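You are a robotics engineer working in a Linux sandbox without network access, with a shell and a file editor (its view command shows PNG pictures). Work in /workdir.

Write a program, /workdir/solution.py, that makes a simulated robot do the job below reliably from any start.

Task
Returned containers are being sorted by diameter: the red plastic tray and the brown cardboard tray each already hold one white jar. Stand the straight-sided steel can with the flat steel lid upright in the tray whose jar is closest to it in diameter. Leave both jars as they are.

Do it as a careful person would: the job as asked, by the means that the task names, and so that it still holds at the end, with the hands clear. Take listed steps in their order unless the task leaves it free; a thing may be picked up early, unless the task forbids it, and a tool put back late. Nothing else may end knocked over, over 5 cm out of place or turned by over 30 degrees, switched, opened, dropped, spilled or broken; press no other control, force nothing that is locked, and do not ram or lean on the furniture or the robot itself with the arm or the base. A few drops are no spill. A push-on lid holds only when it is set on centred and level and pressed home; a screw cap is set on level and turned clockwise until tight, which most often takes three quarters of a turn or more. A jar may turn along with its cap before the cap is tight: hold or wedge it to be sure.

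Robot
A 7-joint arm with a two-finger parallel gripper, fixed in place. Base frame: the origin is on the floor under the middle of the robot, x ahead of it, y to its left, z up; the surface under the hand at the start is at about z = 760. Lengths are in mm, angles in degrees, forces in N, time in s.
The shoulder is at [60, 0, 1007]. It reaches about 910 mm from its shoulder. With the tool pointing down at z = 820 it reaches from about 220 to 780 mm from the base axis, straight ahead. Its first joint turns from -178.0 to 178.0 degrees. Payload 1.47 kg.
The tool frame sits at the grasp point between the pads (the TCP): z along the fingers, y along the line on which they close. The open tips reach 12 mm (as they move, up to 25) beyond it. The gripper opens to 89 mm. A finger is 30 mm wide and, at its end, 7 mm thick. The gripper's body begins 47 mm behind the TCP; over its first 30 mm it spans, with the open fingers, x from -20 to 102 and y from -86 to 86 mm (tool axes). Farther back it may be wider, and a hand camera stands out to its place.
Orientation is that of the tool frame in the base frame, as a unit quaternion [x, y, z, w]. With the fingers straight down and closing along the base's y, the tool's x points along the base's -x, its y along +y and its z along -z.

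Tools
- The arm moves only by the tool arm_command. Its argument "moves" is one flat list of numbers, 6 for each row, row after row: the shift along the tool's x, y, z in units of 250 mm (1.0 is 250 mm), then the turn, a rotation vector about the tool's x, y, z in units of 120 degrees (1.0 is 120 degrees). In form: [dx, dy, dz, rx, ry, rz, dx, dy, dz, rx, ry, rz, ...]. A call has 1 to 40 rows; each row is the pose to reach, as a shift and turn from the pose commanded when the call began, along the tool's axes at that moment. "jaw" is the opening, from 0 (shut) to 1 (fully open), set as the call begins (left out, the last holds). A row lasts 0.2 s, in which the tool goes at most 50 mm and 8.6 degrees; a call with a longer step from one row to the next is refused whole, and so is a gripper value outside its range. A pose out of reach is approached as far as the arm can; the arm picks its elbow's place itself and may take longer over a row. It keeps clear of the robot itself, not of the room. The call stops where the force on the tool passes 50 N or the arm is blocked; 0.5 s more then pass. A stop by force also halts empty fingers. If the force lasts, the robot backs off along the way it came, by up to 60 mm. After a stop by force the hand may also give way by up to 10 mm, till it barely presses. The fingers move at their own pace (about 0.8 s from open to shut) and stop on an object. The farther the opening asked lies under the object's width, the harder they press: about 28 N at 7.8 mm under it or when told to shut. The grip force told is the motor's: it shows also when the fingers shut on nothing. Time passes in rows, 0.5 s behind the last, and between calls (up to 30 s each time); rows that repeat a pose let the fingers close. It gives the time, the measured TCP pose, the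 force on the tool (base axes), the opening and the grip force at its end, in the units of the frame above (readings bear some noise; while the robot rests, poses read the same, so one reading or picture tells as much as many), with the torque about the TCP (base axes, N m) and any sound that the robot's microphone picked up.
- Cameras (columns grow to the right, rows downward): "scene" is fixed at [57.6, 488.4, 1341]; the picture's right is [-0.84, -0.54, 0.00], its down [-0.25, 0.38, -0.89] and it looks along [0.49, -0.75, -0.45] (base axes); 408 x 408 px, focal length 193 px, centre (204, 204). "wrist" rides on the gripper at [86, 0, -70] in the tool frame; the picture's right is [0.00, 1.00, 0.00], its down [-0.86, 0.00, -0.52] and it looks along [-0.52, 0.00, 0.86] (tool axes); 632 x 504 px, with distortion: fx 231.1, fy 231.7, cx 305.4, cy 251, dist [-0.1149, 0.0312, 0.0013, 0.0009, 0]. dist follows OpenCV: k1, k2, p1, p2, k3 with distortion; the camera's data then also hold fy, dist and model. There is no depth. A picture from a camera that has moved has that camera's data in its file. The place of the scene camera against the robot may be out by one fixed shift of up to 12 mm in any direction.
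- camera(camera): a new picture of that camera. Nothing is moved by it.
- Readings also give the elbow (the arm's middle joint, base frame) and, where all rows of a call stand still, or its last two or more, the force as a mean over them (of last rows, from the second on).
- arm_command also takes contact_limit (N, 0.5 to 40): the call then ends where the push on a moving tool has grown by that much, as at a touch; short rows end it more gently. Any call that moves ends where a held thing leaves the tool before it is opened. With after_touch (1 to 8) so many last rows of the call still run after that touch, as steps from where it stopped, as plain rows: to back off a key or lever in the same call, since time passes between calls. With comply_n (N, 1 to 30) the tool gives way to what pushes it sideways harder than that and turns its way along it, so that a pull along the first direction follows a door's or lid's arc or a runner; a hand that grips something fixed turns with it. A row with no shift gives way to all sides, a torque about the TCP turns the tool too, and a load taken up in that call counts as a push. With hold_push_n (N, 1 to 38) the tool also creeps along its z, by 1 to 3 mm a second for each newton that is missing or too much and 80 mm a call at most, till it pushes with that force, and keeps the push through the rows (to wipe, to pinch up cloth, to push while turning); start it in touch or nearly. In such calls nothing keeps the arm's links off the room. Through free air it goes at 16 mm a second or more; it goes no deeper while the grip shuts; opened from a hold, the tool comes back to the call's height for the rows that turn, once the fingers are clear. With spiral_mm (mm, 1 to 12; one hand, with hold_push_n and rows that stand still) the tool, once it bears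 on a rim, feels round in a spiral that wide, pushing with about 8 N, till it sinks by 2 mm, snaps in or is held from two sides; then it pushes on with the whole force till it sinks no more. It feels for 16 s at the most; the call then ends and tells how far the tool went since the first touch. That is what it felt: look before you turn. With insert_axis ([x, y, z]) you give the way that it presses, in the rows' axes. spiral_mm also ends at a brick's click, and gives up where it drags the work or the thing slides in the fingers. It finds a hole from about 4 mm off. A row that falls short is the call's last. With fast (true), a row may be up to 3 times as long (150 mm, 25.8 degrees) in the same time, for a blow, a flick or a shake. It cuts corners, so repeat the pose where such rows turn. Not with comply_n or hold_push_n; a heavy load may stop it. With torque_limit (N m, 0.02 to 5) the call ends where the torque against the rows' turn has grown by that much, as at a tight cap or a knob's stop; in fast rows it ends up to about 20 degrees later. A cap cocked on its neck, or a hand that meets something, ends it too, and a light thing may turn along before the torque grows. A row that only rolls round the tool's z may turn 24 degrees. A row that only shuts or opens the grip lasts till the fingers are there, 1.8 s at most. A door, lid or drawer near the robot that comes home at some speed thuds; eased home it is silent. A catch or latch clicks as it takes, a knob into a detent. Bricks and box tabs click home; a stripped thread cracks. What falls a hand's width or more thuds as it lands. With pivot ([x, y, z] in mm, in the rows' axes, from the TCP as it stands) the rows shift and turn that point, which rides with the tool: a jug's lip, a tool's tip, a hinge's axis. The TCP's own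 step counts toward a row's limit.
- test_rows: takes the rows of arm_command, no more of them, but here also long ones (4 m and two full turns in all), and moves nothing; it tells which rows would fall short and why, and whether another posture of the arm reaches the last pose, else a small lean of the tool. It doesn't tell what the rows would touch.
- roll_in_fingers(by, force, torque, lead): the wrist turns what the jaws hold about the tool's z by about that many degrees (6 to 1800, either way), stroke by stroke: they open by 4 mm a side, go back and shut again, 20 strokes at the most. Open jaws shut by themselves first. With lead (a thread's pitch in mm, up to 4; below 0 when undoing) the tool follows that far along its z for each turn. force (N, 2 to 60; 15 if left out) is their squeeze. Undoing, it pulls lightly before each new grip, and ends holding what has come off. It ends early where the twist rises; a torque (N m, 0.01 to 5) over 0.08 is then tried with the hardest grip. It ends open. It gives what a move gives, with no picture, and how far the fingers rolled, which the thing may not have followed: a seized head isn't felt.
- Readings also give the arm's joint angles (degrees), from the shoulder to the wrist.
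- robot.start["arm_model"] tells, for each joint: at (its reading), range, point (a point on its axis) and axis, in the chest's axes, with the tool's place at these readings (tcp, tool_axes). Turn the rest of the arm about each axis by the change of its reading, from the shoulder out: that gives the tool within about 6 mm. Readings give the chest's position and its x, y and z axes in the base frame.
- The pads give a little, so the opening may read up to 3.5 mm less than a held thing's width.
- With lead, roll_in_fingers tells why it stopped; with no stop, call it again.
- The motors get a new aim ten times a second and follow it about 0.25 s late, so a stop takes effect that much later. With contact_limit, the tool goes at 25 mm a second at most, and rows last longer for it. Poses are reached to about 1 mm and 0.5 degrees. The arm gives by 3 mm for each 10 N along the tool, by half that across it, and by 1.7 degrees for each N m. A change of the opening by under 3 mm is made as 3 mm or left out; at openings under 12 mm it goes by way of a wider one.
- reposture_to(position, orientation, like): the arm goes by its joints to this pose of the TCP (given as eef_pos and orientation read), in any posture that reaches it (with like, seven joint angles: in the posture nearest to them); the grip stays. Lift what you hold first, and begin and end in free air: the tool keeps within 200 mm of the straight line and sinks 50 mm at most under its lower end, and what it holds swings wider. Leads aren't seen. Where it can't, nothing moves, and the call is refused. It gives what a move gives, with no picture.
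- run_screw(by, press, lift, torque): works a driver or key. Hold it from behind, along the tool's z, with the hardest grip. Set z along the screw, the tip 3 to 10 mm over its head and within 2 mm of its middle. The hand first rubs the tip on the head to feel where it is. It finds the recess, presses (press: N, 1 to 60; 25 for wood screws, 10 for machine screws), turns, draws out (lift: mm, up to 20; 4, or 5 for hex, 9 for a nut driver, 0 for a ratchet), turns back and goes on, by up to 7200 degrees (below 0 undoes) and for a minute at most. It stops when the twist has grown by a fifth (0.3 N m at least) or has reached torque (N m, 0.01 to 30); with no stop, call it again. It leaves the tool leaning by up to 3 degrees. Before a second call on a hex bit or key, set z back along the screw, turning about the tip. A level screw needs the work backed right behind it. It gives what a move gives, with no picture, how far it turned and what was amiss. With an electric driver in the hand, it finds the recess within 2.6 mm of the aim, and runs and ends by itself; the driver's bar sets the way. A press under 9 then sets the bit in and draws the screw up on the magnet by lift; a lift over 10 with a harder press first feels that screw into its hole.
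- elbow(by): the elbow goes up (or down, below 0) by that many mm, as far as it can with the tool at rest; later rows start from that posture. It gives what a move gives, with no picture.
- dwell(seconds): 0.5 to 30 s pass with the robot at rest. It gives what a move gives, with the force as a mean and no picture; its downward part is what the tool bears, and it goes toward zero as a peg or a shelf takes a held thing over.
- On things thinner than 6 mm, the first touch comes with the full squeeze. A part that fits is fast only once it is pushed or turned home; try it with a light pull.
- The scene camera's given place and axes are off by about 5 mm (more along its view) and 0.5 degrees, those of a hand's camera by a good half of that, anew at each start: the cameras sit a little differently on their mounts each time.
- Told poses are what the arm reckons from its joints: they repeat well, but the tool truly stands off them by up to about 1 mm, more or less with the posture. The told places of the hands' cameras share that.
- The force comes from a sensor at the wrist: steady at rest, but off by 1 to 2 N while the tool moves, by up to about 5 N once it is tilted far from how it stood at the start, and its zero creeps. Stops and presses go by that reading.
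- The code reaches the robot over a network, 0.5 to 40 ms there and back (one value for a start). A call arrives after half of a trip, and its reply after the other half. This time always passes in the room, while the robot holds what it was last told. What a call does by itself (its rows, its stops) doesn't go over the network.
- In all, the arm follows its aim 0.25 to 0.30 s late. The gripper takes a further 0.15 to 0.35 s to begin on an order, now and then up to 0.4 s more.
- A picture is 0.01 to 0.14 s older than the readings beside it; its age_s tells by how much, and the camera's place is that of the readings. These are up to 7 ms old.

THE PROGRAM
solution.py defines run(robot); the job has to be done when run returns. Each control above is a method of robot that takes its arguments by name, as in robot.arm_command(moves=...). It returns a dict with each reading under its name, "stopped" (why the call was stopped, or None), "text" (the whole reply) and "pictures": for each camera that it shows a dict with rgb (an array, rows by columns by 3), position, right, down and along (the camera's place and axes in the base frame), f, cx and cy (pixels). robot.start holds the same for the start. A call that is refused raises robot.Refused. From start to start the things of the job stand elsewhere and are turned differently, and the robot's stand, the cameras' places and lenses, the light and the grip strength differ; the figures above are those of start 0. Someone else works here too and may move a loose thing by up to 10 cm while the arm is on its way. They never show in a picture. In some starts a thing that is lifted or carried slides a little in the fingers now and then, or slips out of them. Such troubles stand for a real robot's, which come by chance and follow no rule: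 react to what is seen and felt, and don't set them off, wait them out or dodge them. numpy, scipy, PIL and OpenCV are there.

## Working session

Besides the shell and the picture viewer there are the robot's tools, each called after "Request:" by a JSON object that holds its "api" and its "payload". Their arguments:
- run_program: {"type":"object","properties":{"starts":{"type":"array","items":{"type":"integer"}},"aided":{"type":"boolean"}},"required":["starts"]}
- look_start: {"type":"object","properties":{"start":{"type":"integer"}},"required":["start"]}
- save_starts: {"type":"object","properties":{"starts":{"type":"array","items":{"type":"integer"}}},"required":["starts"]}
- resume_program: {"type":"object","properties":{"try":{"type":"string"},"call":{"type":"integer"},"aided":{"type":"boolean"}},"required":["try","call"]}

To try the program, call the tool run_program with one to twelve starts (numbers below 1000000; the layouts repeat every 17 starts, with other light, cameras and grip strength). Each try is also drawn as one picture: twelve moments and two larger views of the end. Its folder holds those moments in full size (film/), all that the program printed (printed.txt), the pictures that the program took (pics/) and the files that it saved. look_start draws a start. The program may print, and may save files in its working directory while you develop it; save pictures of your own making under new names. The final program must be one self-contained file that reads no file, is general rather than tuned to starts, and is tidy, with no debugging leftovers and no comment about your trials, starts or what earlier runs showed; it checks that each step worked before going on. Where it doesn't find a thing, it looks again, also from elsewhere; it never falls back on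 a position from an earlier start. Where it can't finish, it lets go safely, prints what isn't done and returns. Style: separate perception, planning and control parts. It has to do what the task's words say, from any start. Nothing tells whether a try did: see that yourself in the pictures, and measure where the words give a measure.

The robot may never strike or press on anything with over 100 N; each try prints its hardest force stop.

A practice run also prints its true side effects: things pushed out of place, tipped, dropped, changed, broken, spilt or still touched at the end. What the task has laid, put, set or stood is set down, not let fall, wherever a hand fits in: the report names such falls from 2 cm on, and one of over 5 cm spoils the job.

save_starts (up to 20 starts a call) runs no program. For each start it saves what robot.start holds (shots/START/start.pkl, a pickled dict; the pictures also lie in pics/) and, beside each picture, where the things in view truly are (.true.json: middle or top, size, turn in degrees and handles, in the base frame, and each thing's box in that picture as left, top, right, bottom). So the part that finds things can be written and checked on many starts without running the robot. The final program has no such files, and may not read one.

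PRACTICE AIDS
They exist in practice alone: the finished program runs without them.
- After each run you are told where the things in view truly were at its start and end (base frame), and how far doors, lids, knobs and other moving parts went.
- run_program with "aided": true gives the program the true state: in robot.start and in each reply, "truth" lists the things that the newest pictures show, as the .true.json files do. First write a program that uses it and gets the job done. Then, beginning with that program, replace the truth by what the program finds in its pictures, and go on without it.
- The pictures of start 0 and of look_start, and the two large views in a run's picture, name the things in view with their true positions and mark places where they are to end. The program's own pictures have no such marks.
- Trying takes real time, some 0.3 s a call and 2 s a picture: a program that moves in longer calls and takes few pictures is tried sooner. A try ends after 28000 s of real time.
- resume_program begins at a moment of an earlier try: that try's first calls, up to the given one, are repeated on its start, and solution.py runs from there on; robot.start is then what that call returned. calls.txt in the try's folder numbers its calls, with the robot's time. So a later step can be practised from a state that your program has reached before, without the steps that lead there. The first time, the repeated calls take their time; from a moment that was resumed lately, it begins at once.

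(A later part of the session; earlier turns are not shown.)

```bash
cd /workdir; cat > solution.py <<'E'
import pickle
import numpy as np
from scipy.spatial.transform import Rotation as Rot
np.set_printoptions(precision=1,suppress=True,linewidth=150)

def tool_frame(az, tilt):
    a,t=np.radians([az,tilt])
    base=np.array([[np.cos(t),0,np.sin(t)],[0,-1,0],[np.sin(t),0,-np.cos(t)]])
    return Rot.from_euler('z',a).as_matrix()@base

class Arm:
    def __init__(s,robot):
        s.r=robot; s.last=robot.start; s.log=[]; s.T={}; s.f=open('dev.txt','w'); s.upd(robot.start)
    def upd(s,res):
        for t in res.get('truth',[]):
            if 'centre' in t and 'webbing' not in t['name']:
                o=s.T.get(t['name'])
                if o and t['name'] in('card tray','reagent jar','trim jar','reject tray') and np.linalg.norm(np.subtract(o['centre'],t['centre']))>2: print('MOVED',t['name'],o['centre'],t['centre'],s.last['t'])
                s.T[t['name']]=t
    @property
    def p(s): return np.array(s.last['eef_pos'],float)
    @property
    def R(s): return Rot.from_quat(s.last['orientation']).as_matrix()
    def note(s,tag,res):
        s.last=res
        print(tag,res['t'],res['eef_pos'],res['joint angles'],'F',res['ft_force'],'T',res['torque'],'w',res['gripper_width'],res['gripper_force'],res['stopped'],[l for l in res['text'].split('\n') if 'sound' in l],file=s.f,flush=True)
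        s.log.append((tag,res))
    def move(s,p,R=None,step=45,tag='',**kw):
        R=s.R if R is None else R
        d=s.R.T@(np.array(p,float)-s.p); rv=np.degrees(Rot.from_matrix(s.R.T@R).as_rotvec())
        n=int(max(np.ceil(np.linalg.norm(d)/step),np.ceil(np.linalg.norm(rv)/8),1))
        rows=[np.r_[d/250,rv/120]*k/n for k in range(1,n+1)]
        s.note(tag,s.r.arm_command(moves=np.ravel(rows).tolist(),**kw))
    def jaw(s,j):
        s.note('jaw',s.r.arm_command(moves=[0]*6,jaw=j))
    def pic(s,tag):
        c=s.r.camera(camera='wrist'); s.upd(c); c['reading']=s.last; s.log.append(('pic_'+tag,c))
        t=s.T.get('spare wash pot',{})
        print('   pic',tag,t.get('centre'),t.get('tilt'),file=s.f,flush=True)
    def cam_at(s,c,az=0,tilt=31,tag=''):
        R=tool_frame(az,tilt); s.move(np.array(c)-R@[86,0,-70],R,tag=tag); s.pic(tag)

def job(a,robot):
    T=a.T
    R=tool_frame(0,31)
    a.note('rep',robot.reposture_to(position=(np.array([430,50,1220])-R@[86,0,-70]).tolist(),orientation=Rot.from_matrix(R).as_quat().tolist(),like=[0,-40,0,130,0,60,0]))
    a.pic('A')
    a.cam_at([430,-150,1220],tag='C')
    a.cam_at([640,-50,1220],tag='D')
    a.cam_at([780,110,1180],tag='B')
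    a.cam_at([570,200,1220],tag='E')
    C=lambda n:np.array(T[n]['centre'])
    def goal_of():
        tray,jar=C('card tray'),C('reagent jar')
        u=(tray-jar)[:2]; yaw=np.radians(T['card tray']['yaw']+90); ax=np.array([np.cos(yaw),np.sin(yaw)]); ax*=np.sign(ax@u)
        return tray[:2]+ax*(28 if ax[0]>0 else 46),ax*np.sign(ax[0])
    goal,ax=goal_of()
    r=np.hypot(*goal)
    tilt=0 if r<750 else 20 if r<815 else 35
    can=C('spare wash pot'); can0=can.copy()
    az=-70 if tilt and can[0]<450 else 0
    G=tool_frame(az,tilt)
    a.move([can[0],can[1],1060],G,tag='hover0'); a.pic('H0')
    for z,tag in((980,'H1'),(915,'H2')):
        for k in range(3):
            can=C('spare wash pot'); a.move([can[0],can[1],z],G,tag=tag); a.pic(tag)
            if np.linalg.norm(C('spare wash pot')-can)<2: break
            print('can moved',can,C('spare wash pot'),tag)
    a.move([can[0],can[1],852],G,tag='down',step=10,contact_limit=8)
    a.pic('G0')
    a.jaw(0)
    a.pic('G1')
    a.move([can[0],can[1],1000],G,tag='lift',step=25); a.pic('L')
    if a.last['gripper_width']<70: print('lost at lift'); a.cam_at([430,50,1220],tag='lost'); return
    P=tool_frame(np.degrees(np.arctan2(ax[1],ax[0])),tilt)
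    tray=C('card tray')
    a.move([tray[0]-190,tray[1],1020],P,tag='carry1',step=30); a.pic('K')
    if a.last['gripper_width']<70: print('lost at carry'); a.cam_at([500,50,1220],tag='lost'); return
    goal,ax=goal_of()
    a.move([goal[0],goal[1],1000],P,tag='carry',step=30); a.pic('K2')
    if a.last['gripper_width']<70: print('lost at carry2'); a.cam_at([700,50,1220],tag='lost'); return
    goal,ax=goal_of()
    a.move([goal[0],goal[1],885],P,tag='lower',step=25)
    a.move([goal[0],goal[1],845],P,tag='touch',step=4,contact_limit=4); a.pic('S')
    a.jaw(1)
    a.move([goal[0],goal[1],980],P,tag='up',step=25)
    a.cam_at([min(goal[0],800),goal[1],1150],tag='check')

def run(robot):
    a=Arm(robot)
    try: job(a,robot)
    finally: pickle.dump(a.log,open('log.pkl','wb'))
E
```

```text
(no output)
```

Request:
{"api": "run_program", "payload": {"starts": [0,1,2,3,4,5,6,7,8], "aided": true}}

```text
start 0: the program ran to its end; ended at 34 s after 33 calls; force stops 0; side effects: none; picture: runs/004_start0/film.png
truly, at the start (base frame, mm): spare wash pot middle [490.0, 174.0, 815.0], turned 133.0 degrees; card tray top [746.0, 102.0, 764.0], turned 86.0 degrees; webbing bundle middle [579.0, -180.0, 864.0], turned 92.0 degrees; jar lid middle [340.0, -200.0, 853.0], turned 90.0 degrees; pot lid middle [490.0, 174.0, 866.0], turned 133.0 degrees; trim jar middle [340.0, -200.0, 810.0], turned 90.0 degrees; webbing bundle middle [579.0, -180.0, 784.0], turned 90.0 degrees; webbing bundle middle [690.0, -180.0, 864.0], turned 91.0 degrees; webbing bundle middle [690.0, -107.0, 824.0], turned 179.0 degrees; reject tray middle [340.0, -200.0, 790.0], turned 90.0 degrees; webbing bundle middle [690.0, -180.0, 824.0], turned -179.0 degrees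; sample crate middle [690.0, -180.0, 822.0], turned 90.0 degrees; webbing bundle middle [690.0, -180.0, 784.0], turned 92.0 degrees; webbing bundle middle [690.0, -253.0, 824.0], turned 178.0 degrees; card tray middle [746.0, 102.0, 810.0], turned 86.0 degrees; webbing bundle middle [801.0, -180.0, 864.0], turned 89.0 degrees
truly, at the end (base frame, mm): spare wash pot middle [700.0, 105.0, 819.0], turned 129.0 degrees; pot lid middle [700.0, 105.0, 870.0], turned 129.0 degrees; jar lid middle [816.0, 103.0, 873.0], turned 86.0 degrees; card tray middle [746.0, 102.0, 810.0], turned 86.0 degrees; reagent jar middle [816.0, 103.0, 820.0], turned 86.0 degrees; webbing bundle middle [690.0, -107.0, 824.0], turned 179.0 degrees; taped weight middle [690.0, 350.0, 836.0], turned 144.0 degrees; webbing bundle middle [690.0, -180.0, 864.0], turned 91.0 degrees; webbing bundle middle [579.0, -180.0, 864.0], turned 92.0 degrees; webbing bundle middle [690.0, -180.0, 824.0], turned -179.0 degrees; webbing bundle middle [801.0, -180.0, 864.0], turned 89.0 degrees; sample crate middle [690.0, -180.0, 822.0], turned 90.0 degrees; webbing bundle middle [579.0, -180.0, 784.0], turned 90.0 degrees; glass sheet middle [690.0, 390.0, 764.0], turned 92.0 degrees; webbing bundle middle [801.0, -180.0, 784.0], turned 88.0 degrees; webbing bundle middle [690.0, -253.0, 824.0], turned 178.0 degrees

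start 1: the program ran to its end; ended at 37 s after 33 calls; force stops 0; side effects: none; picture: runs/004_start1/film.png
truly, at the start (base frame, mm): spare wash pot middle [430.0, 49.0, 815.0], turned 96.0 degrees; pot lid middle [430.0, 49.0, 866.0], turned 96.0 degrees; taped weight middle [400.0, 330.0, 844.0], turned 143.0 degrees; glass sheet middle [400.0, 378.0, 772.0], turned 92.0 degrees; glass sheet middle [400.0, 370.0, 764.0], turned 92.0 degrees; jar lid middle [390.0, -250.0, 853.0], turned 90.0 degrees
truly, at the end (base frame, mm): spare wash pot middle [755.0, 15.0, 819.0], turned 166.0 degrees; pot lid middle [755.0, 15.0, 870.0], turned 166.0 degrees; jar lid middle [870.0, 20.0, 873.0], turned 90.0 degrees; card tray middle [800.0, 15.0, 810.0], turned 90.0 degrees; reagent jar middle [870.0, 20.0, 820.0], turned 90.0 degrees; webbing bundle middle [740.0, -157.0, 824.0], turned 179.0 degrees; webbing bundle middle [740.0, -230.0, 864.0], turned 91.0 degrees; webbing bundle middle [629.0, -230.0, 864.0], turned 92.0 degrees; webbing bundle middle [740.0, -230.0, 824.0], turned -179.0 degrees; webbing bundle middle [851.0, -230.0, 864.0], turned 89.0 degrees; sample crate middle [740.0, -230.0, 822.0], turned 90.0 degrees; webbing bundle middle [740.0, -230.0, 784.0], turned 92.0 degrees; taped weight middle [740.0, 300.0, 836.0], turned 144.0 degrees; webbing bundle middle [629.0, -230.0, 784.0], turned 90.0 degrees; webbing bundle middle [851.0, -230.0, 784.0], turned 88.0 degrees; webbing bundle middle [740.0, -303.0, 824.0], turned 178.0 degrees

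start 2: the program ran to its end; ended at 35 s after 33 calls; force stops 0; side effects: none; picture: runs/004_start2/film.png
truly, at the start (base frame, mm): spare wash pot middle [378.0, 152.0, 815.0], turned 127.0 degrees; pot lid middle [378.0, 152.0, 866.0], turned 127.0 degrees; taped weight middle [350.0, 380.0, 844.0], turned 143.0 degrees; glass sheet middle [350.0, 428.0, 772.0], turned 92.0 degrees; glass sheet middle [350.0, 420.0, 764.0], turned 92.0 degrees
truly, at the end (base frame, mm): spare wash pot middle [704.0, 64.0, 819.0], turned 127.0 degrees; pot lid middle [704.0, 64.0, 870.0], turned 127.0 degrees; jar lid middle [820.0, 70.0, 873.0], turned 90.0 degrees; card tray middle [750.0, 65.0, 810.0], turned 90.0 degrees; reagent jar middle [820.0, 70.0, 820.0], turned 90.0 degrees; webbing bundle middle [690.0, -107.0, 824.0], turned 179.0 degrees; webbing bundle middle [690.0, -180.0, 864.0], turned 91.0 degrees; webbing bundle middle [579.0, -180.0, 864.0], turned 92.0 degrees; webbing bundle middle [690.0, -180.0, 824.0], turned -179.0 degrees; webbing bundle middle [801.0, -180.0, 864.0], turned 89.0 degrees; sample crate middle [690.0, -180.0, 822.0], turned 90.0 degrees; webbing bundle middle [690.0, -180.0, 784.0], turned 92.0 degrees; taped weight middle [690.0, 350.0, 836.0], turned 144.0 degrees; webbing bundle middle [579.0, -180.0, 784.0], turned 90.0 degrees; webbing bundle middle [801.0, -180.0, 784.0], turned 88.0 degrees; webbing bundle middle [690.0, -253.0, 824.0], turned 178.0 degrees

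start 3: the program ran to its end; ended at 37 s after 33 calls; force stops 0; side effects: none; picture: runs/004_start3/film.png
truly, at the start (base frame, mm): spare wash pot middle [329.0, 116.0, 815.0], turned -72.0 degrees; card tray top [837.0, 108.0, 764.0], turned -104.0 degrees; webbing bundle middle [629.0, -180.0, 864.0], turned 92.0 degrees; jar lid middle [390.0, -200.0, 853.0], turned 90.0 degrees; pot lid middle [329.0, 116.0, 866.0], turned -72.0 degrees; webbing bundle middle [629.0, -180.0, 784.0], turned 90.0 degrees; webbing bundle middle [740.0, -107.0, 824.0], turned 179.0 degrees; webbing bundle middle [740.0, -180.0, 864.0], turned 91.0 degrees; trim jar middle [390.0, -200.0, 810.0], turned 90.0 degrees; jar lid middle [768.0, 120.0, 873.0], turned -104.0 degrees; webbing bundle middle [740.0, -180.0, 824.0], turned -179.0 degrees; reject tray middle [390.0, -200.0, 790.0], turned 90.0 degrees; sample crate middle [740.0, -180.0, 822.0], turned 90.0 degrees; webbing bundle middle [740.0, -180.0, 784.0], turned 92.0 degrees; reagent jar middle [768.0, 120.0, 820.0], turned -104.0 degrees; webbing bundle middle [740.0, -253.0, 824.0], turned 178.0 degrees
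truly, at the end (base frame, mm): spare wash pot middle [864.0, 100.0, 819.0], turned -16.0 degrees; card tray top [837.0, 108.0, 764.0], turned -104.0 degrees; jar lid middle [768.0, 120.0, 873.0], turned -104.0 degrees; pot lid middle [864.0, 100.0, 870.0], turned -16.0 degrees; reagent jar middle [768.0, 120.0, 820.0], turned -104.0 degrees; card tray middle [837.0, 108.0, 810.0], turned -104.0 degrees; webbing bundle middle [740.0, -107.0, 824.0], turned 179.0 degrees; taped weight middle [740.0, 350.0, 836.0], turned 144.0 degrees; webbing bundle middle [740.0, -180.0, 864.0], turned 91.0 degrees; webbing bundle middle [851.0, -180.0, 864.0], turned 89.0 degrees; webbing bundle middle [740.0, -180.0, 824.0], turned -179.0 degrees; webbing bundle middle [629.0, -180.0, 864.0], turned 92.0 degrees; sample crate middle [740.0, -180.0, 822.0], turned 90.0 degrees; webbing bundle middle [740.0, -180.0, 784.0], turned 92.0 degrees; webbing bundle middle [851.0, -180.0, 784.0], turned 88.0 degrees; glass sheet middle [740.0, 390.0, 764.0], turned 92.0 degrees

start 4: the program ran to its end; ended at 35 s after 33 calls; force stops 0; side effects: none; picture: runs/004_start4/film.png
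truly, at the start (base frame, mm): spare wash pot middle [442.0, 156.0, 815.0], turned -4.0 degrees; card tray top [638.0, 105.0, 764.0], turned 83.0 degrees; pot lid middle [442.0, 156.0, 866.0], turned -4.0 degrees; jar lid middle [708.0, 102.0, 873.0], turned 83.0 degrees; jar lid middle [340.0, -200.0, 853.0], turned 90.0 degrees; card tray middle [638.0, 105.0, 810.0], turned 83.0 degrees; webbing bundle middle [579.0, -180.0, 864.0], turned 92.0 degrees; reagent jar middle [708.0, 102.0, 820.0], turned 83.0 degrees; trim jar middle [340.0, -200.0, 810.0], turned 90.0 degrees; webbing bundle middle [690.0, -107.0, 824.0], turned 179.0 degrees; taped weight middle [350.0, 380.0, 844.0], turned 143.0 degrees; reject tray middle [340.0, -200.0, 790.0], turned 90.0 degrees; webbing bundle middle [579.0, -180.0, 784.0], turned 90.0 degrees; webbing bundle middle [690.0, -180.0, 864.0], turned 91.0 degrees; webbing bundle middle [690.0, -180.0, 824.0], turned -179.0 degrees
truly, at the end (base frame, mm): spare wash pot middle [592.0, 110.0, 819.0], turned -12.0 degrees; pot lid middle [592.0, 110.0, 870.0], turned -12.0 degrees; jar lid middle [708.0, 102.0, 873.0], turned 83.0 degrees; card tray middle [638.0, 105.0, 810.0], turned 83.0 degrees; reagent jar middle [708.0, 102.0, 820.0], turned 83.0 degrees; webbing bundle middle [690.0, -107.0, 824.0], turned 179.0 degrees; webbing bundle middle [579.0, -180.0, 864.0], turned 92.0 degrees; taped weight middle [690.0, 350.0, 836.0], turned 144.0 degrees; webbing bundle middle [690.0, -180.0, 864.0], turned 91.0 degrees; webbing bundle middle [690.0, -180.0, 824.0], turned -179.0 degrees; taped weight middle [350.0, 380.0, 844.0], turned 143.0 degrees; sample crate middle [690.0, -180.0, 822.0], turned 90.0 degrees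; glass sheet middle [690.0, 390.0, 764.0], turned 92.0 degrees; webbing bundle middle [801.0, -180.0, 864.0], turned 89.0 degrees; jar lid middle [340.0, -200.0, 853.0], turned 90.0 degrees; webbing bundle middle [690.0, -253.0, 824.0], turned 178.0 degrees

start 5: the program ran to its end; ended at 36 s after 33 calls; force stops 0; side effects: none; picture: runs/004_start5/film.png
truly, at the start (base frame, mm): spare wash pot middle [311.0, 127.0, 815.0], turned 170.0 degrees; taped weight middle [350.0, 380.0, 844.0], turned 143.0 degrees; pot lid middle [311.0, 127.0, 866.0], turned 170.0 degrees; glass sheet middle [350.0, 428.0, 772.0], turned 92.0 degrees; glass sheet middle [350.0, 420.0, 764.0], turned 92.0 degrees; taped weight middle [690.0, 350.0, 836.0], turned 144.0 degrees; glass sheet middle [690.0, 390.0, 764.0], turned 92.0 degrees; card tray middle [715.0, 106.0, 810.0], turned 98.0 degrees; jar lid middle [784.0, 121.0, 873.0], turned 98.0 degrees; reagent jar middle [784.0, 121.0, 820.0], turned 98.0 degrees
truly, at the end (base frame, mm): spare wash pot middle [671.0, 99.0, 819.0], turned 178.0 degrees; pot lid middle [671.0, 99.0, 870.0], turned 178.0 degrees; jar lid middle [784.0, 121.0, 873.0], turned 98.0 degrees; card tray middle [715.0, 106.0, 810.0], turned 98.0 degrees; reagent jar middle [784.0, 121.0, 820.0], turned 98.0 degrees; webbing bundle middle [690.0, -107.0, 824.0], turned 179.0 degrees; webbing bundle middle [579.0, -180.0, 864.0], turned 92.0 degrees; webbing bundle middle [690.0, -180.0, 864.0], turned 91.0 degrees; taped weight middle [690.0, 350.0, 836.0], turned 144.0 degrees; webbing bundle middle [690.0, -180.0, 824.0], turned -179.0 degrees; webbing bundle middle [801.0, -180.0, 864.0], turned 89.0 degrees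; sample crate middle [690.0, -180.0, 822.0], turned 90.0 degrees; webbing bundle middle [579.0, -180.0, 784.0], turned 90.0 degrees; webbing bundle middle [690.0, -180.0, 784.0], turned 92.0 degrees; glass sheet middle [690.0, 390.0, 764.0], turned 92.0 degrees; webbing bundle middle [801.0, -180.0, 784.0], turned 88.0 degrees

start 6: the program ran to its end; ended at 37 s after 33 calls; force stops 0; side effects: none; picture: runs/004_start6/film.png
truly, at the start (base frame, mm): spare wash pot middle [543.0, 71.0, 815.0], turned -98.0 degrees; card tray top [783.0, 130.0, 764.0], turned 87.0 degrees; jar lid middle [390.0, -200.0, 853.0], turned 90.0 degrees; webbing bundle middle [629.0, -180.0, 864.0], turned 92.0 degrees; trim jar middle [390.0, -200.0, 810.0], turned 90.0 degrees; reject tray middle [390.0, -200.0, 790.0], turned 90.0 degrees; webbing bundle middle [629.0, -180.0, 784.0], turned 90.0 degrees; pot lid middle [543.0, 71.0, 866.0], turned -98.0 degrees; webbing bundle middle [740.0, -180.0, 864.0], turned 91.0 degrees; webbing bundle middle [740.0, -180.0, 824.0], turned -179.0 degrees; webbing bundle middle [740.0, -107.0, 824.0], turned 179.0 degrees; webbing bundle middle [740.0, -253.0, 824.0], turned 178.0 degrees; sample crate middle [740.0, -180.0, 822.0], turned 90.0 degrees; webbing bundle middle [740.0, -180.0, 784.0], turned 92.0 degrees; webbing bundle middle [599.0, -485.0, 864.0], turned 88.0 degrees; webbing bundle middle [710.0, -415.0, 824.0], turned 179.0 degrees
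truly, at the end (base frame, mm): spare wash pot middle [737.0, 133.0, 819.0], turned -101.0 degrees; card tray top [783.0, 130.0, 764.0], turned 87.0 degrees; pot lid middle [737.0, 133.0, 870.0], turned -101.0 degrees; jar lid middle [853.0, 132.0, 873.0], turned 87.0 degrees; card tray middle [783.0, 130.0, 810.0], turned 87.0 degrees; reagent jar middle [853.0, 132.0, 820.0], turned 87.0 degrees; taped weight middle [740.0, 350.0, 836.0], turned 144.0 degrees; webbing bundle middle [740.0, -107.0, 824.0], turned 179.0 degrees; webbing bundle middle [740.0, -180.0, 864.0], turned 91.0 degrees; glass sheet middle [740.0, 390.0, 764.0], turned 92.0 degrees; webbing bundle middle [629.0, -180.0, 864.0], turned 92.0 degrees; webbing bundle middle [740.0, -180.0, 824.0], turned -179.0 degrees; webbing bundle middle [851.0, -180.0, 864.0], turned 89.0 degrees; sample crate middle [740.0, -180.0, 822.0], turned 90.0 degrees; webbing bundle middle [629.0, -180.0, 784.0], turned 90.0 degrees; webbing bundle middle [740.0, -253.0, 824.0], turned 178.0 degrees

start 7: the program ran to its end; ended at 36 s after 33 calls; force stops 0; side effects: none; picture: runs/004_start7/film.png
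truly, at the start (base frame, mm): spare wash pot middle [511.0, 103.0, 815.0], turned 75.0 degrees; card tray top [750.0, 65.0, 764.0], turned 90.0 degrees; jar lid middle [340.0, -200.0, 853.0], turned 90.0 degrees; webbing bundle middle [579.0, -180.0, 864.0], turned 92.0 degrees; trim jar middle [340.0, -200.0, 810.0], turned 90.0 degrees; webbing bundle middle [579.0, -180.0, 784.0], turned 90.0 degrees; reject tray middle [340.0, -200.0, 790.0], turned 90.0 degrees; pot lid middle [511.0, 103.0, 866.0], turned 75.0 degrees; webbing bundle middle [690.0, -180.0, 864.0], turned 91.0 degrees; webbing bundle middle [690.0, -107.0, 824.0], turned 179.0 degrees; webbing bundle middle [690.0, -180.0, 824.0], turned -179.0 degrees; sample crate middle [690.0, -180.0, 822.0], turned 90.0 degrees; webbing bundle middle [690.0, -253.0, 824.0], turned 178.0 degrees; webbing bundle middle [690.0, -180.0, 784.0], turned 92.0 degrees; webbing bundle middle [801.0, -180.0, 864.0], turned 89.0 degrees; webbing bundle middle [549.0, -485.0, 864.0], turned 88.0 degrees
truly, at the end (base frame, mm): spare wash pot middle [704.0, 63.0, 819.0], turned 76.0 degrees; pot lid middle [704.0, 63.0, 870.0], turned 76.0 degrees; jar lid middle [820.0, 70.0, 873.0], turned 90.0 degrees; card tray middle [750.0, 65.0, 810.0], turned 90.0 degrees; reagent jar middle [820.0, 70.0, 820.0], turned 90.0 degrees; webbing bundle middle [690.0, -107.0, 824.0], turned 179.0 degrees; webbing bundle middle [690.0, -180.0, 864.0], turned 91.0 degrees; webbing bundle middle [579.0, -180.0, 864.0], turned 92.0 degrees; webbing bundle middle [690.0, -180.0, 824.0], turned -179.0 degrees; webbing bundle middle [801.0, -180.0, 864.0], turned 89.0 degrees; sample crate middle [690.0, -180.0, 822.0], turned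 90.0 degrees; webbing bundle middle [690.0, -180.0, 784.0], turned 92.0 degrees; taped weight middle [690.0, 350.0, 836.0], turned 144.0 degrees; webbing bundle middle [579.0, -180.0, 784.0], turned 90.0 degrees; webbing bundle middle [801.0, -180.0, 784.0], turned 88.0 degrees; webbing bundle middle [690.0, -253.0, 824.0], turned 178.0 degrees

start 8: the program ran to its end; ended at 36 s after 33 calls; force stops 0; side effects: none; picture: runs/004_start8/film.png
truly, at the start (base frame, mm): spare wash pot middle [411.0, 79.0, 815.0], turned -51.0 degrees; card tray top [738.0, 179.0, 764.0], turned 92.0 degrees; pot lid middle [411.0, 79.0, 866.0], turned -51.0 degrees; taped weight middle [350.0, 430.0, 844.0], turned 143.0 degrees; jar lid middle [340.0, -150.0, 853.0], turned 90.0 degrees; trim jar middle [340.0, -150.0, 810.0], turned 90.0 degrees; reject tray middle [340.0, -150.0, 790.0], turned 90.0 degrees; webbing bundle middle [579.0, -130.0, 864.0], turned 92.0 degrees; glass sheet middle [350.0, 470.0, 764.0], turned 92.0 degrees; glass sheet middle [350.0, 478.0, 772.0], turned 92.0 degrees
truly, at the end (base frame, mm): spare wash pot middle [691.0, 177.0, 819.0], turned -49.0 degrees; card tray top [738.0, 179.0, 764.0], turned 92.0 degrees; pot lid middle [691.0, 177.0, 870.0], turned -49.0 degrees; jar lid middle [808.0, 186.0, 873.0], turned 92.0 degrees; card tray middle [738.0, 179.0, 810.0], turned 92.0 degrees; reagent jar middle [808.0, 186.0, 820.0], turned 92.0 degrees; taped weight middle [690.0, 400.0, 836.0], turned 144.0 degrees; webbing bundle middle [690.0, -57.0, 824.0], turned 179.0 degrees; webbing bundle middle [690.0, -130.0, 864.0], turned 91.0 degrees; webbing bundle middle [579.0, -130.0, 864.0], turned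 92.0 degrees; webbing bundle middle [690.0, -130.0, 824.0], turned -179.0 degrees; glass sheet middle [690.0, 440.0, 764.0], turned 92.0 degrees; webbing bundle middle [801.0, -130.0, 864.0], turned 89.0 degrees; sample crate middle [690.0, -130.0, 822.0], turned 90.0 degrees; webbing bundle middle [690.0, -203.0, 824.0], turned 178.0 degrees; taped weight middle [350.0, 430.0, 844.0], turned 143.0 degrees
```

Request:
{"api": "run_program", "payload": {"starts": [26,27,28,29,30,31,32,33], "aided": true}}

```text
start 26: the program ran to its end; ended at 38 s after 33 calls; force stops 0; side effects: none; picture: runs/005_start26/film.png
truly, at the start (base frame, mm): spare wash pot middle [280.0, 170.0, 815.0], turned -160.0 degrees; card tray top [705.0, 108.0, 764.0], turned -107.0 degrees; jar lid middle [636.0, 124.0, 873.0], turned -107.0 degrees; webbing bundle middle [629.0, -180.0, 864.0], turned 92.0 degrees; jar lid middle [390.0, -200.0, 853.0], turned 90.0 degrees; reagent jar middle [636.0, 124.0, 820.0], turned -107.0 degrees; trim jar middle [390.0, -200.0, 810.0], turned 90.0 degrees; webbing bundle middle [629.0, -180.0, 784.0], turned 90.0 degrees; webbing bundle middle [740.0, -107.0, 824.0], turned 179.0 degrees; reject tray middle [390.0, -200.0, 790.0], turned 90.0 degrees; webbing bundle middle [740.0, -180.0, 864.0], turned 91.0 degrees; card tray middle [705.0, 108.0, 810.0], turned -107.0 degrees; pot lid middle [280.0, 170.0, 866.0], turned -160.0 degrees; webbing bundle middle [740.0, -180.0, 824.0], turned -179.0 degrees; sample crate middle [740.0, -180.0, 822.0], turned 90.0 degrees; webbing bundle middle [740.0, -180.0, 784.0], turned 92.0 degrees
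truly, at the end (base frame, mm): spare wash pot middle [731.0, 100.0, 819.0], turned -176.0 degrees; card tray top [705.0, 108.0, 764.0], turned -107.0 degrees; pot lid middle [731.0, 100.0, 870.0], turned -176.0 degrees; jar lid middle [636.0, 124.0, 873.0], turned -107.0 degrees; reagent jar middle [637.0, 124.0, 820.0], turned -107.0 degrees; card tray middle [705.0, 108.0, 810.0], turned -107.0 degrees; webbing bundle middle [740.0, -107.0, 824.0], turned 179.0 degrees; taped weight middle [740.0, 350.0, 836.0], turned 144.0 degrees; webbing bundle middle [740.0, -180.0, 864.0], turned 91.0 degrees; webbing bundle middle [629.0, -180.0, 864.0], turned 92.0 degrees; webbing bundle middle [740.0, -180.0, 824.0], turned -179.0 degrees; webbing bundle middle [851.0, -180.0, 864.0], turned 89.0 degrees; sample crate middle [740.0, -180.0, 822.0], turned 90.0 degrees; webbing bundle middle [740.0, -180.0, 784.0], turned 92.0 degrees; webbing bundle middle [629.0, -180.0, 784.0], turned 90.0 degrees; glass sheet middle [740.0, 390.0, 764.0], turned 92.0 degrees

start 27: the program ran to its end; ended at 38 s after 33 calls; force stops 0; side effects: none; picture: runs/005_start27/film.png
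truly, at the start (base frame, mm): spare wash pot middle [324.0, -69.0, 815.0], turned 91.0 degrees; card tray top [784.0, 74.0, 764.0], turned 99.0 degrees; pot lid middle [324.0, -69.0, 866.0], turned 91.0 degrees; taped weight middle [350.0, 330.0, 844.0], turned 143.0 degrees; taped weight middle [690.0, 300.0, 836.0], turned 144.0 degrees; glass sheet middle [350.0, 378.0, 772.0], turned 92.0 degrees; glass sheet middle [350.0, 370.0, 764.0], turned 92.0 degrees; webbing bundle middle [579.0, -230.0, 864.0], turned 92.0 degrees; card tray middle [784.0, 74.0, 810.0], turned 99.0 degrees; jar lid middle [340.0, -250.0, 853.0], turned 90.0 degrees; webbing bundle middle [690.0, -157.0, 824.0], turned 179.0 degrees; glass sheet middle [690.0, 340.0, 764.0], turned 92.0 degrees; jar lid middle [852.0, 90.0, 873.0], turned 99.0 degrees; webbing bundle middle [579.0, -230.0, 784.0], turned 90.0 degrees; trim jar middle [340.0, -250.0, 810.0], turned 90.0 degrees
truly, at the end (base frame, mm): spare wash pot middle [739.0, 66.0, 819.0], turned 100.0 degrees; pot lid middle [739.0, 66.0, 870.0], turned 100.0 degrees; jar lid middle [852.0, 90.0, 873.0], turned 99.0 degrees; card tray middle [784.0, 74.0, 810.0], turned 99.0 degrees; reagent jar middle [852.0, 90.0, 820.0], turned 99.0 degrees; webbing bundle middle [690.0, -157.0, 824.0], turned 179.0 degrees; taped weight middle [690.0, 300.0, 836.0], turned 144.0 degrees; webbing bundle middle [690.0, -230.0, 864.0], turned 91.0 degrees; webbing bundle middle [801.0, -230.0, 864.0], turned 89.0 degrees; webbing bundle middle [579.0, -230.0, 864.0], turned 92.0 degrees; webbing bundle middle [690.0, -230.0, 824.0], turned -179.0 degrees; sample crate middle [690.0, -230.0, 822.0], turned 90.0 degrees; glass sheet middle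 [690.0, 340.0, 764.0], turned 92.0 degrees; webbing bundle middle [690.0, -303.0, 824.0], turned 178.0 degrees

start 28: the program ran to its end; ended at 37 s after 33 calls; force stops 0; side effects: none; picture: runs/005_start28/film.png
truly, at the start (base frame, mm): spare wash pot middle [308.0, 65.0, 815.0], turned 178.0 degrees; taped weight middle [350.0, 380.0, 844.0], turned 143.0 degrees; glass sheet middle [350.0, 428.0, 772.0], turned 92.0 degrees; pot lid middle [308.0, 65.0, 866.0], turned 178.0 degrees; glass sheet middle [350.0, 420.0, 764.0], turned 92.0 degrees; taped weight middle [690.0, 350.0, 836.0], turned 144.0 degrees; glass sheet middle [690.0, 390.0, 764.0], turned 92.0 degrees
truly, at the end (base frame, mm): spare wash pot middle [728.0, 79.0, 819.0], turned -179.0 degrees; pot lid middle [728.0, 79.0, 870.0], turned -179.0 degrees; jar lid middle [845.0, 90.0, 873.0], turned 93.0 degrees; card tray middle [775.0, 81.0, 810.0], turned 93.0 degrees; reagent jar middle [845.0, 90.0, 820.0], turned 93.0 degrees; webbing bundle middle [690.0, -107.0, 824.0], turned 179.0 degrees; webbing bundle middle [690.0, -180.0, 864.0], turned 91.0 degrees; webbing bundle middle [801.0, -180.0, 864.0], turned 89.0 degrees; webbing bundle middle [579.0, -180.0, 864.0], turned 92.0 degrees; webbing bundle middle [690.0, -180.0, 824.0], turned -179.0 degrees; taped weight middle [690.0, 350.0, 836.0], turned 144.0 degrees; sample crate middle [690.0, -180.0, 822.0], turned 90.0 degrees; webbing bundle middle [690.0, -180.0, 784.0], turned 92.0 degrees; webbing bundle middle [801.0, -180.0, 784.0], turned 88.0 degrees; webbing bundle middle [579.0, -180.0, 784.0], turned 90.0 degrees; webbing bundle middle [690.0, -253.0, 824.0], turned 178.0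 degrees

start 29: the program ran to its end; ended at 41 s after 33 calls; force stops 0; side effects: none; picture: runs/005_start29/film.png
truly, at the start (base frame, mm): spare wash pot middle [297.0, 162.0, 815.0], turned -118.0 degrees; webbing bundle middle [579.0, -130.0, 864.0], turned 92.0 degrees; jar lid middle [340.0, -150.0, 853.0], turned 90.0 degrees; trim jar middle [340.0, -150.0, 810.0], turned 90.0 degrees; webbing bundle middle [579.0, -130.0, 784.0], turned 90.0 degrees; webbing bundle middle [690.0, -130.0, 864.0], turned 91.0 degrees; reject tray middle [340.0, -150.0, 790.0], turned 90.0 degrees; webbing bundle middle [690.0, -57.0, 824.0], turned 179.0 degrees; pot lid middle [297.0, 162.0, 866.0], turned -118.0 degrees; webbing bundle middle [690.0, -130.0, 824.0], turned -179.0 degrees; sample crate middle [690.0, -130.0, 822.0], turned 90.0 degrees; webbing bundle middle [690.0, -203.0, 824.0], turned 178.0 degrees; webbing bundle middle [690.0, -130.0, 784.0], turned 92.0 degrees; webbing bundle middle [801.0, -130.0, 864.0], turned 89.0 degrees; jar lid middle [781.0, 153.0, 873.0], turned -86.0 degrees; webbing bundle middle [549.0, -435.0, 864.0], turned 88.0 degrees
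truly, at the end (base frame, mm): spare wash pot middle [879.0, 163.0, 819.0], turned -45.0 degrees; card tray top [850.0, 163.0, 764.0], turned -86.0 degrees; jar lid middle [781.0, 153.0, 873.0], turned -86.0 degrees; pot lid middle [879.0, 163.0, 870.0], turned -45.0 degrees; reagent jar middle [781.0, 153.0, 820.0], turned -86.0 degrees; card tray middle [850.0, 163.0, 810.0], turned -86.0 degrees; webbing bundle middle [690.0, -57.0, 824.0], turned 179.0 degrees; taped weight middle [690.0, 400.0, 836.0], turned 144.0 degrees; webbing bundle middle [801.0, -130.0, 864.0], turned 89.0 degrees; webbing bundle middle [690.0, -130.0, 864.0], turned 91.0 degrees; webbing bundle middle [690.0, -130.0, 824.0], turned -179.0 degrees; sample crate middle [690.0, -130.0, 822.0], turned 90.0 degrees; webbing bundle middle [579.0, -130.0, 864.0], turned 92.0 degrees; glass sheet middle [690.0, 440.0, 764.0], turned 92.0 degrees; webbing bundle middle [690.0, -203.0, 824.0], turned 178.0 degrees

start 30: the program ran to its end; ended at 36 s after 33 calls; force stops 0; side effects: none; picture: runs/005_start30/film.png
truly, at the start (base frame, mm): spare wash pot middle [302.0, 73.0, 815.0], turned 167.0 degrees; card tray top [779.0, 76.0, 764.0], turned -89.0 degrees; jar lid middle [709.0, 70.0, 873.0], turned -89.0 degrees; pot lid middle [302.0, 73.0, 866.0], turned 167.0 degrees; webbing bundle middle [579.0, -230.0, 864.0], turned 92.0 degrees; reagent jar middle [709.0, 70.0, 820.0], turned -89.0 degrees; webbing bundle middle [690.0, -157.0, 824.0], turned 179.0 degrees; webbing bundle middle [579.0, -230.0, 784.0], turned 90.0 degrees; webbing bundle middle [690.0, -230.0, 864.0], turned 91.0 degrees; jar lid middle [340.0, -250.0, 853.0], turned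 90.0 degrees; webbing bundle middle [690.0, -230.0, 824.0], turned -179.0 degrees; sample crate middle [690.0, -230.0, 822.0], turned 90.0 degrees; trim jar middle [340.0, -250.0, 810.0], turned 90.0 degrees; webbing bundle middle [690.0, -230.0, 784.0], turned 92.0 degrees; card tray middle [779.0, 76.0, 810.0], turned -89.0 degrees; reject tray middle [340.0, -250.0, 790.0], turned 90.0 degrees
truly, at the end (base frame, mm): spare wash pot middle [808.0, 76.0, 819.0], turned -122.0 degrees; card tray top [779.0, 76.0, 764.0], turned -89.0 degrees; jar lid middle [709.0, 70.0, 873.0], turned -89.0 degrees; pot lid middle [808.0, 76.0, 870.0], turned -122.0 degrees; reagent jar middle [709.0, 70.0, 820.0], turned -89.0 degrees; card tray middle [779.0, 76.0, 810.0], turned -89.0 degrees; taped weight middle [690.0, 300.0, 836.0], turned 144.0 degrees; webbing bundle middle [690.0, -157.0, 824.0], turned 179.0 degrees; webbing bundle middle [801.0, -230.0, 864.0], turned 89.0 degrees; webbing bundle middle [690.0, -230.0, 864.0], turned 91.0 degrees; webbing bundle middle [690.0, -230.0, 824.0], turned -179.0 degrees; glass sheet middle [690.0, 340.0, 764.0], turned 92.0 degrees; sample crate middle [690.0, -230.0, 822.0], turned 90.0 degrees; webbing bundle middle [579.0, -230.0, 864.0], turned 92.0 degrees; webbing bundle middle [579.0, -230.0, 784.0], turned 90.0 degrees; webbing bundle middle [690.0, -303.0, 824.0], turned 178.0 degrees

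start 31: the program ran to its end; ended at 35 s after 33 calls; force stops 0; side effects: none; picture: runs/005_start31/film.png
truly, at the start (base frame, mm): spare wash pot middle [270.0, -46.0, 815.0], turned -62.0 degrees; card tray top [750.0, 15.0, 764.0], turned 90.0 degrees; pot lid middle [270.0, -46.0, 866.0], turned -62.0 degrees; taped weight middle [350.0, 330.0, 844.0], turned 143.0 degrees; webbing bundle middle [579.0, -230.0, 864.0], turned 92.0 degrees; taped weight middle [690.0, 300.0, 836.0], turned 144.0 degrees; card tray middle [750.0, 15.0, 810.0], turned 90.0 degrees; jar lid middle [340.0, -250.0, 853.0], turned 90.0 degrees; webbing bundle middle [690.0, -157.0, 824.0], turned 179.0 degrees; jar lid middle [820.0, 20.0, 873.0], turned 90.0 degrees; glass sheet middle [350.0, 370.0, 764.0], turned 92.0 degrees; glass sheet middle [350.0, 378.0, 772.0], turned 92.0 degrees; webbing bundle middle [579.0, -230.0, 784.0], turned 90.0 degrees; webbing bundle middle [690.0, -230.0, 864.0], turned 91.0 degrees; trim jar middle [340.0, -250.0, 810.0], turned 90.0 degrees; reagent jar middle [820.0, 20.0, 820.0], turned 90.0 degrees
truly, at the end (base frame, mm): spare wash pot middle [704.0, 13.0, 819.0], turned -62.0 degrees; pot lid middle [704.0, 13.0, 870.0], turned -62.0 degrees; jar lid middle [820.0, 20.0, 873.0], turned 90.0 degrees; card tray middle [750.0, 15.0, 810.0], turned 90.0 degrees; reagent jar middle [820.0, 20.0, 820.0], turned 90.0 degrees; webbing bundle middle [690.0, -157.0, 824.0], turned 179.0 degrees; webbing bundle middle [690.0, -230.0, 864.0], turned 91.0 degrees; webbing bundle middle [579.0, -230.0, 864.0], turned 92.0 degrees; webbing bundle middle [690.0, -230.0, 824.0], turned -179.0 degrees; webbing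 bundle middle [801.0, -230.0, 864.0], turned 89.0 degrees; sample crate middle [690.0, -230.0, 822.0], turned 90.0 degrees; webbing bundle middle [690.0, -230.0, 784.0], turned 92.0 degrees; taped weight middle [690.0, 300.0, 836.0], turned 144.0 degrees; webbing bundle middle [579.0, -230.0, 784.0], turned 90.0 degrees; webbing bundle middle [801.0, -230.0, 784.0], turned 88.0 degrees; webbing bundle middle [690.0, -303.0, 824.0], turned 178.0 degrees

start 32: the program ran to its end; ended at 37 s after 33 calls; force stops 0; side effects: none; picture: runs/005_start32/film.png
truly, at the start (base frame, mm): spare wash pot middle [375.0, 75.0, 815.0], turned -42.0 degrees; card tray top [649.0, 51.0, 764.0], turned 98.0 degrees; jar lid middle [340.0, -250.0, 853.0], turned 90.0 degrees; webbing bundle middle [579.0, -230.0, 864.0], turned 92.0 degrees; trim jar middle [340.0, -250.0, 810.0], turned 90.0 degrees; reject tray middle [340.0, -250.0, 790.0], turned 90.0 degrees; webbing bundle middle [579.0, -230.0, 784.0], turned 90.0 degrees; pot lid middle [375.0, 75.0, 866.0], turned -42.0 degrees; webbing bundle middle [690.0, -230.0, 864.0], turned 91.0 degrees; webbing bundle middle [690.0, -157.0, 824.0], turned 179.0 degrees; webbing bundle middle [690.0, -230.0, 824.0], turned -179.0 degrees; sample crate middle [690.0, -230.0, 822.0], turned 90.0 degrees; webbing bundle middle [690.0, -303.0, 824.0], turned 178.0 degrees; webbing bundle middle [690.0, -230.0, 784.0], turned 92.0 degrees; card tray middle [649.0, 51.0, 810.0], turned 98.0 degrees; jar lid middle [718.0, 65.0, 873.0], turned 98.0 degrees
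truly, at the end (base frame, mm): spare wash pot middle [603.0, 45.0, 819.0], turned -34.0 degrees; pot lid middle [603.0, 45.0, 870.0], turned -34.0 degrees; jar lid middle [718.0, 65.0, 873.0], turned 98.0 degrees; card tray middle [649.0, 51.0, 810.0], turned 98.0 degrees; reagent jar middle [718.0, 65.0, 820.0], turned 98.0 degrees; webbing bundle middle [690.0, -157.0, 824.0], turned 179.0 degrees; webbing bundle middle [579.0, -230.0, 864.0], turned 92.0 degrees; webbing bundle middle [690.0, -230.0, 864.0], turned 91.0 degrees; taped weight middle [690.0, 300.0, 836.0], turned 144.0 degrees; webbing bundle middle [690.0, -230.0, 824.0], turned -179.0 degrees; webbing bundle middle [579.0, -230.0, 784.0], turned 90.0 degrees; sample crate middle [690.0, -230.0, 822.0], turned 90.0 degrees; webbing bundle middle [690.0, -230.0, 784.0], turned 92.0 degrees; webbing bundle middle [801.0, -230.0, 864.0], turned 89.0 degrees; taped weight middle [350.0, 330.0, 844.0], turned 143.0 degrees; jar lid middle [340.0, -250.0, 853.0], turned 90.0 degrees

start 33: the program ran to its end; ended at 34 s after 33 calls; force stops 0; side effects: none; picture: runs/005_start33/film.png
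truly, at the start (base frame, mm): spare wash pot middle [508.0, 53.0, 815.0], turned 175.0 degrees; pot lid middle [508.0, 53.0, 866.0], turned 175.0 degrees; webbing bundle middle [579.0, -230.0, 864.0], turned 92.0 degrees; jar lid middle [340.0, -250.0, 853.0], turned 90.0 degrees; trim jar middle [340.0, -250.0, 810.0], turned 90.0 degrees; webbing bundle middle [579.0, -230.0, 784.0], turned 90.0 degrees; reject tray middle [340.0, -250.0, 790.0], turned 90.0 degrees; webbing bundle middle [690.0, -157.0, 824.0], turned 179.0 degrees; webbing bundle middle [690.0, -230.0, 864.0], turned 91.0 degrees; webbing bundle middle [690.0, -230.0, 824.0], turned -179.0 degrees; sample crate middle [690.0, -230.0, 822.0], turned 90.0 degrees; webbing bundle middle [690.0, -230.0, 784.0], turned 92.0 degrees; webbing bundle middle [690.0, -303.0, 824.0], turned 178.0 degrees; card tray middle [750.0, 15.0, 810.0], turned 90.0 degrees; webbing bundle middle [801.0, -230.0, 864.0], turned 89.0 degrees; jar lid middle [820.0, 20.0, 873.0], turned 90.0 degrees
truly, at the end (base frame, mm): spare wash pot middle [704.0, 15.0, 819.0], turned 175.0 degrees; pot lid middle [704.0, 15.0, 870.0], turned 175.0 degrees; jar lid middle [820.0, 20.0, 873.0], turned 90.0 degrees; card tray middle [750.0, 15.0, 810.0], turned 90.0 degrees; reagent jar middle [820.0, 20.0, 820.0], turned 90.0 degrees; webbing bundle middle [690.0, -157.0, 824.0], turned 179.0 degrees; webbing bundle middle [690.0, -230.0, 864.0], turned 91.0 degrees; webbing bundle middle [579.0, -230.0, 864.0], turned 92.0 degrees; webbing bundle middle [690.0, -230.0, 824.0], turned -179.0 degrees; webbing bundle middle [801.0, -230.0, 864.0], turned 89.0 degrees; sample crate middle [690.0, -230.0, 822.0], turned 90.0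 degrees; webbing bundle middle [690.0, -230.0, 784.0], turned 92.0 degrees; taped weight middle [690.0, 300.0, 836.0], turned 144.0 degrees; webbing bundle middle [579.0, -230.0, 784.0], turned 90.0 degrees; webbing bundle middle [801.0, -230.0, 784.0], turned 88.0 degrees; webbing bundle middle [690.0, -303.0, 824.0], turned 178.0 degrees
```

```bash
cd /workdir; cat > dev/sheet.py <<'E'
import sys,pickle,cv2,numpy as np
def sheet(ims,labels,out,cols=3,scale=1.0):
    o=[]
    for im,l in zip(ims,labels):
        im=cv2.resize(im,None,fx=scale,fy=scale,interpolation=cv2.INTER_AREA) if scale!=1 else im.copy()
        cv2.putText(im,str(l),(6,22),0,0.7,(0,255,255),2); o.append(im)
    while len(o)%cols: o.append(np.zeros_like(o[0]))
    cv2.imwrite(out,np.vstack([np.hstack(o[i:i+cols]) for i in range(0,len(o),cols)]))
if __name__=='__main__':
    log=pickle.load(open(f'runs/{sys.argv[1]}/log.pkl','rb'))
    P=[(t,r) for t,r in log if t.startswith('pic_')]
    sheet([r['pictures']['wrist']['rgb'][:,:,::-1].copy() for t,r in P],[t for t,r in P],'tmp/sheet.png',4,0.75)
E
python3 dev/sheet.py 004_start3
```

```text
(no output)
```

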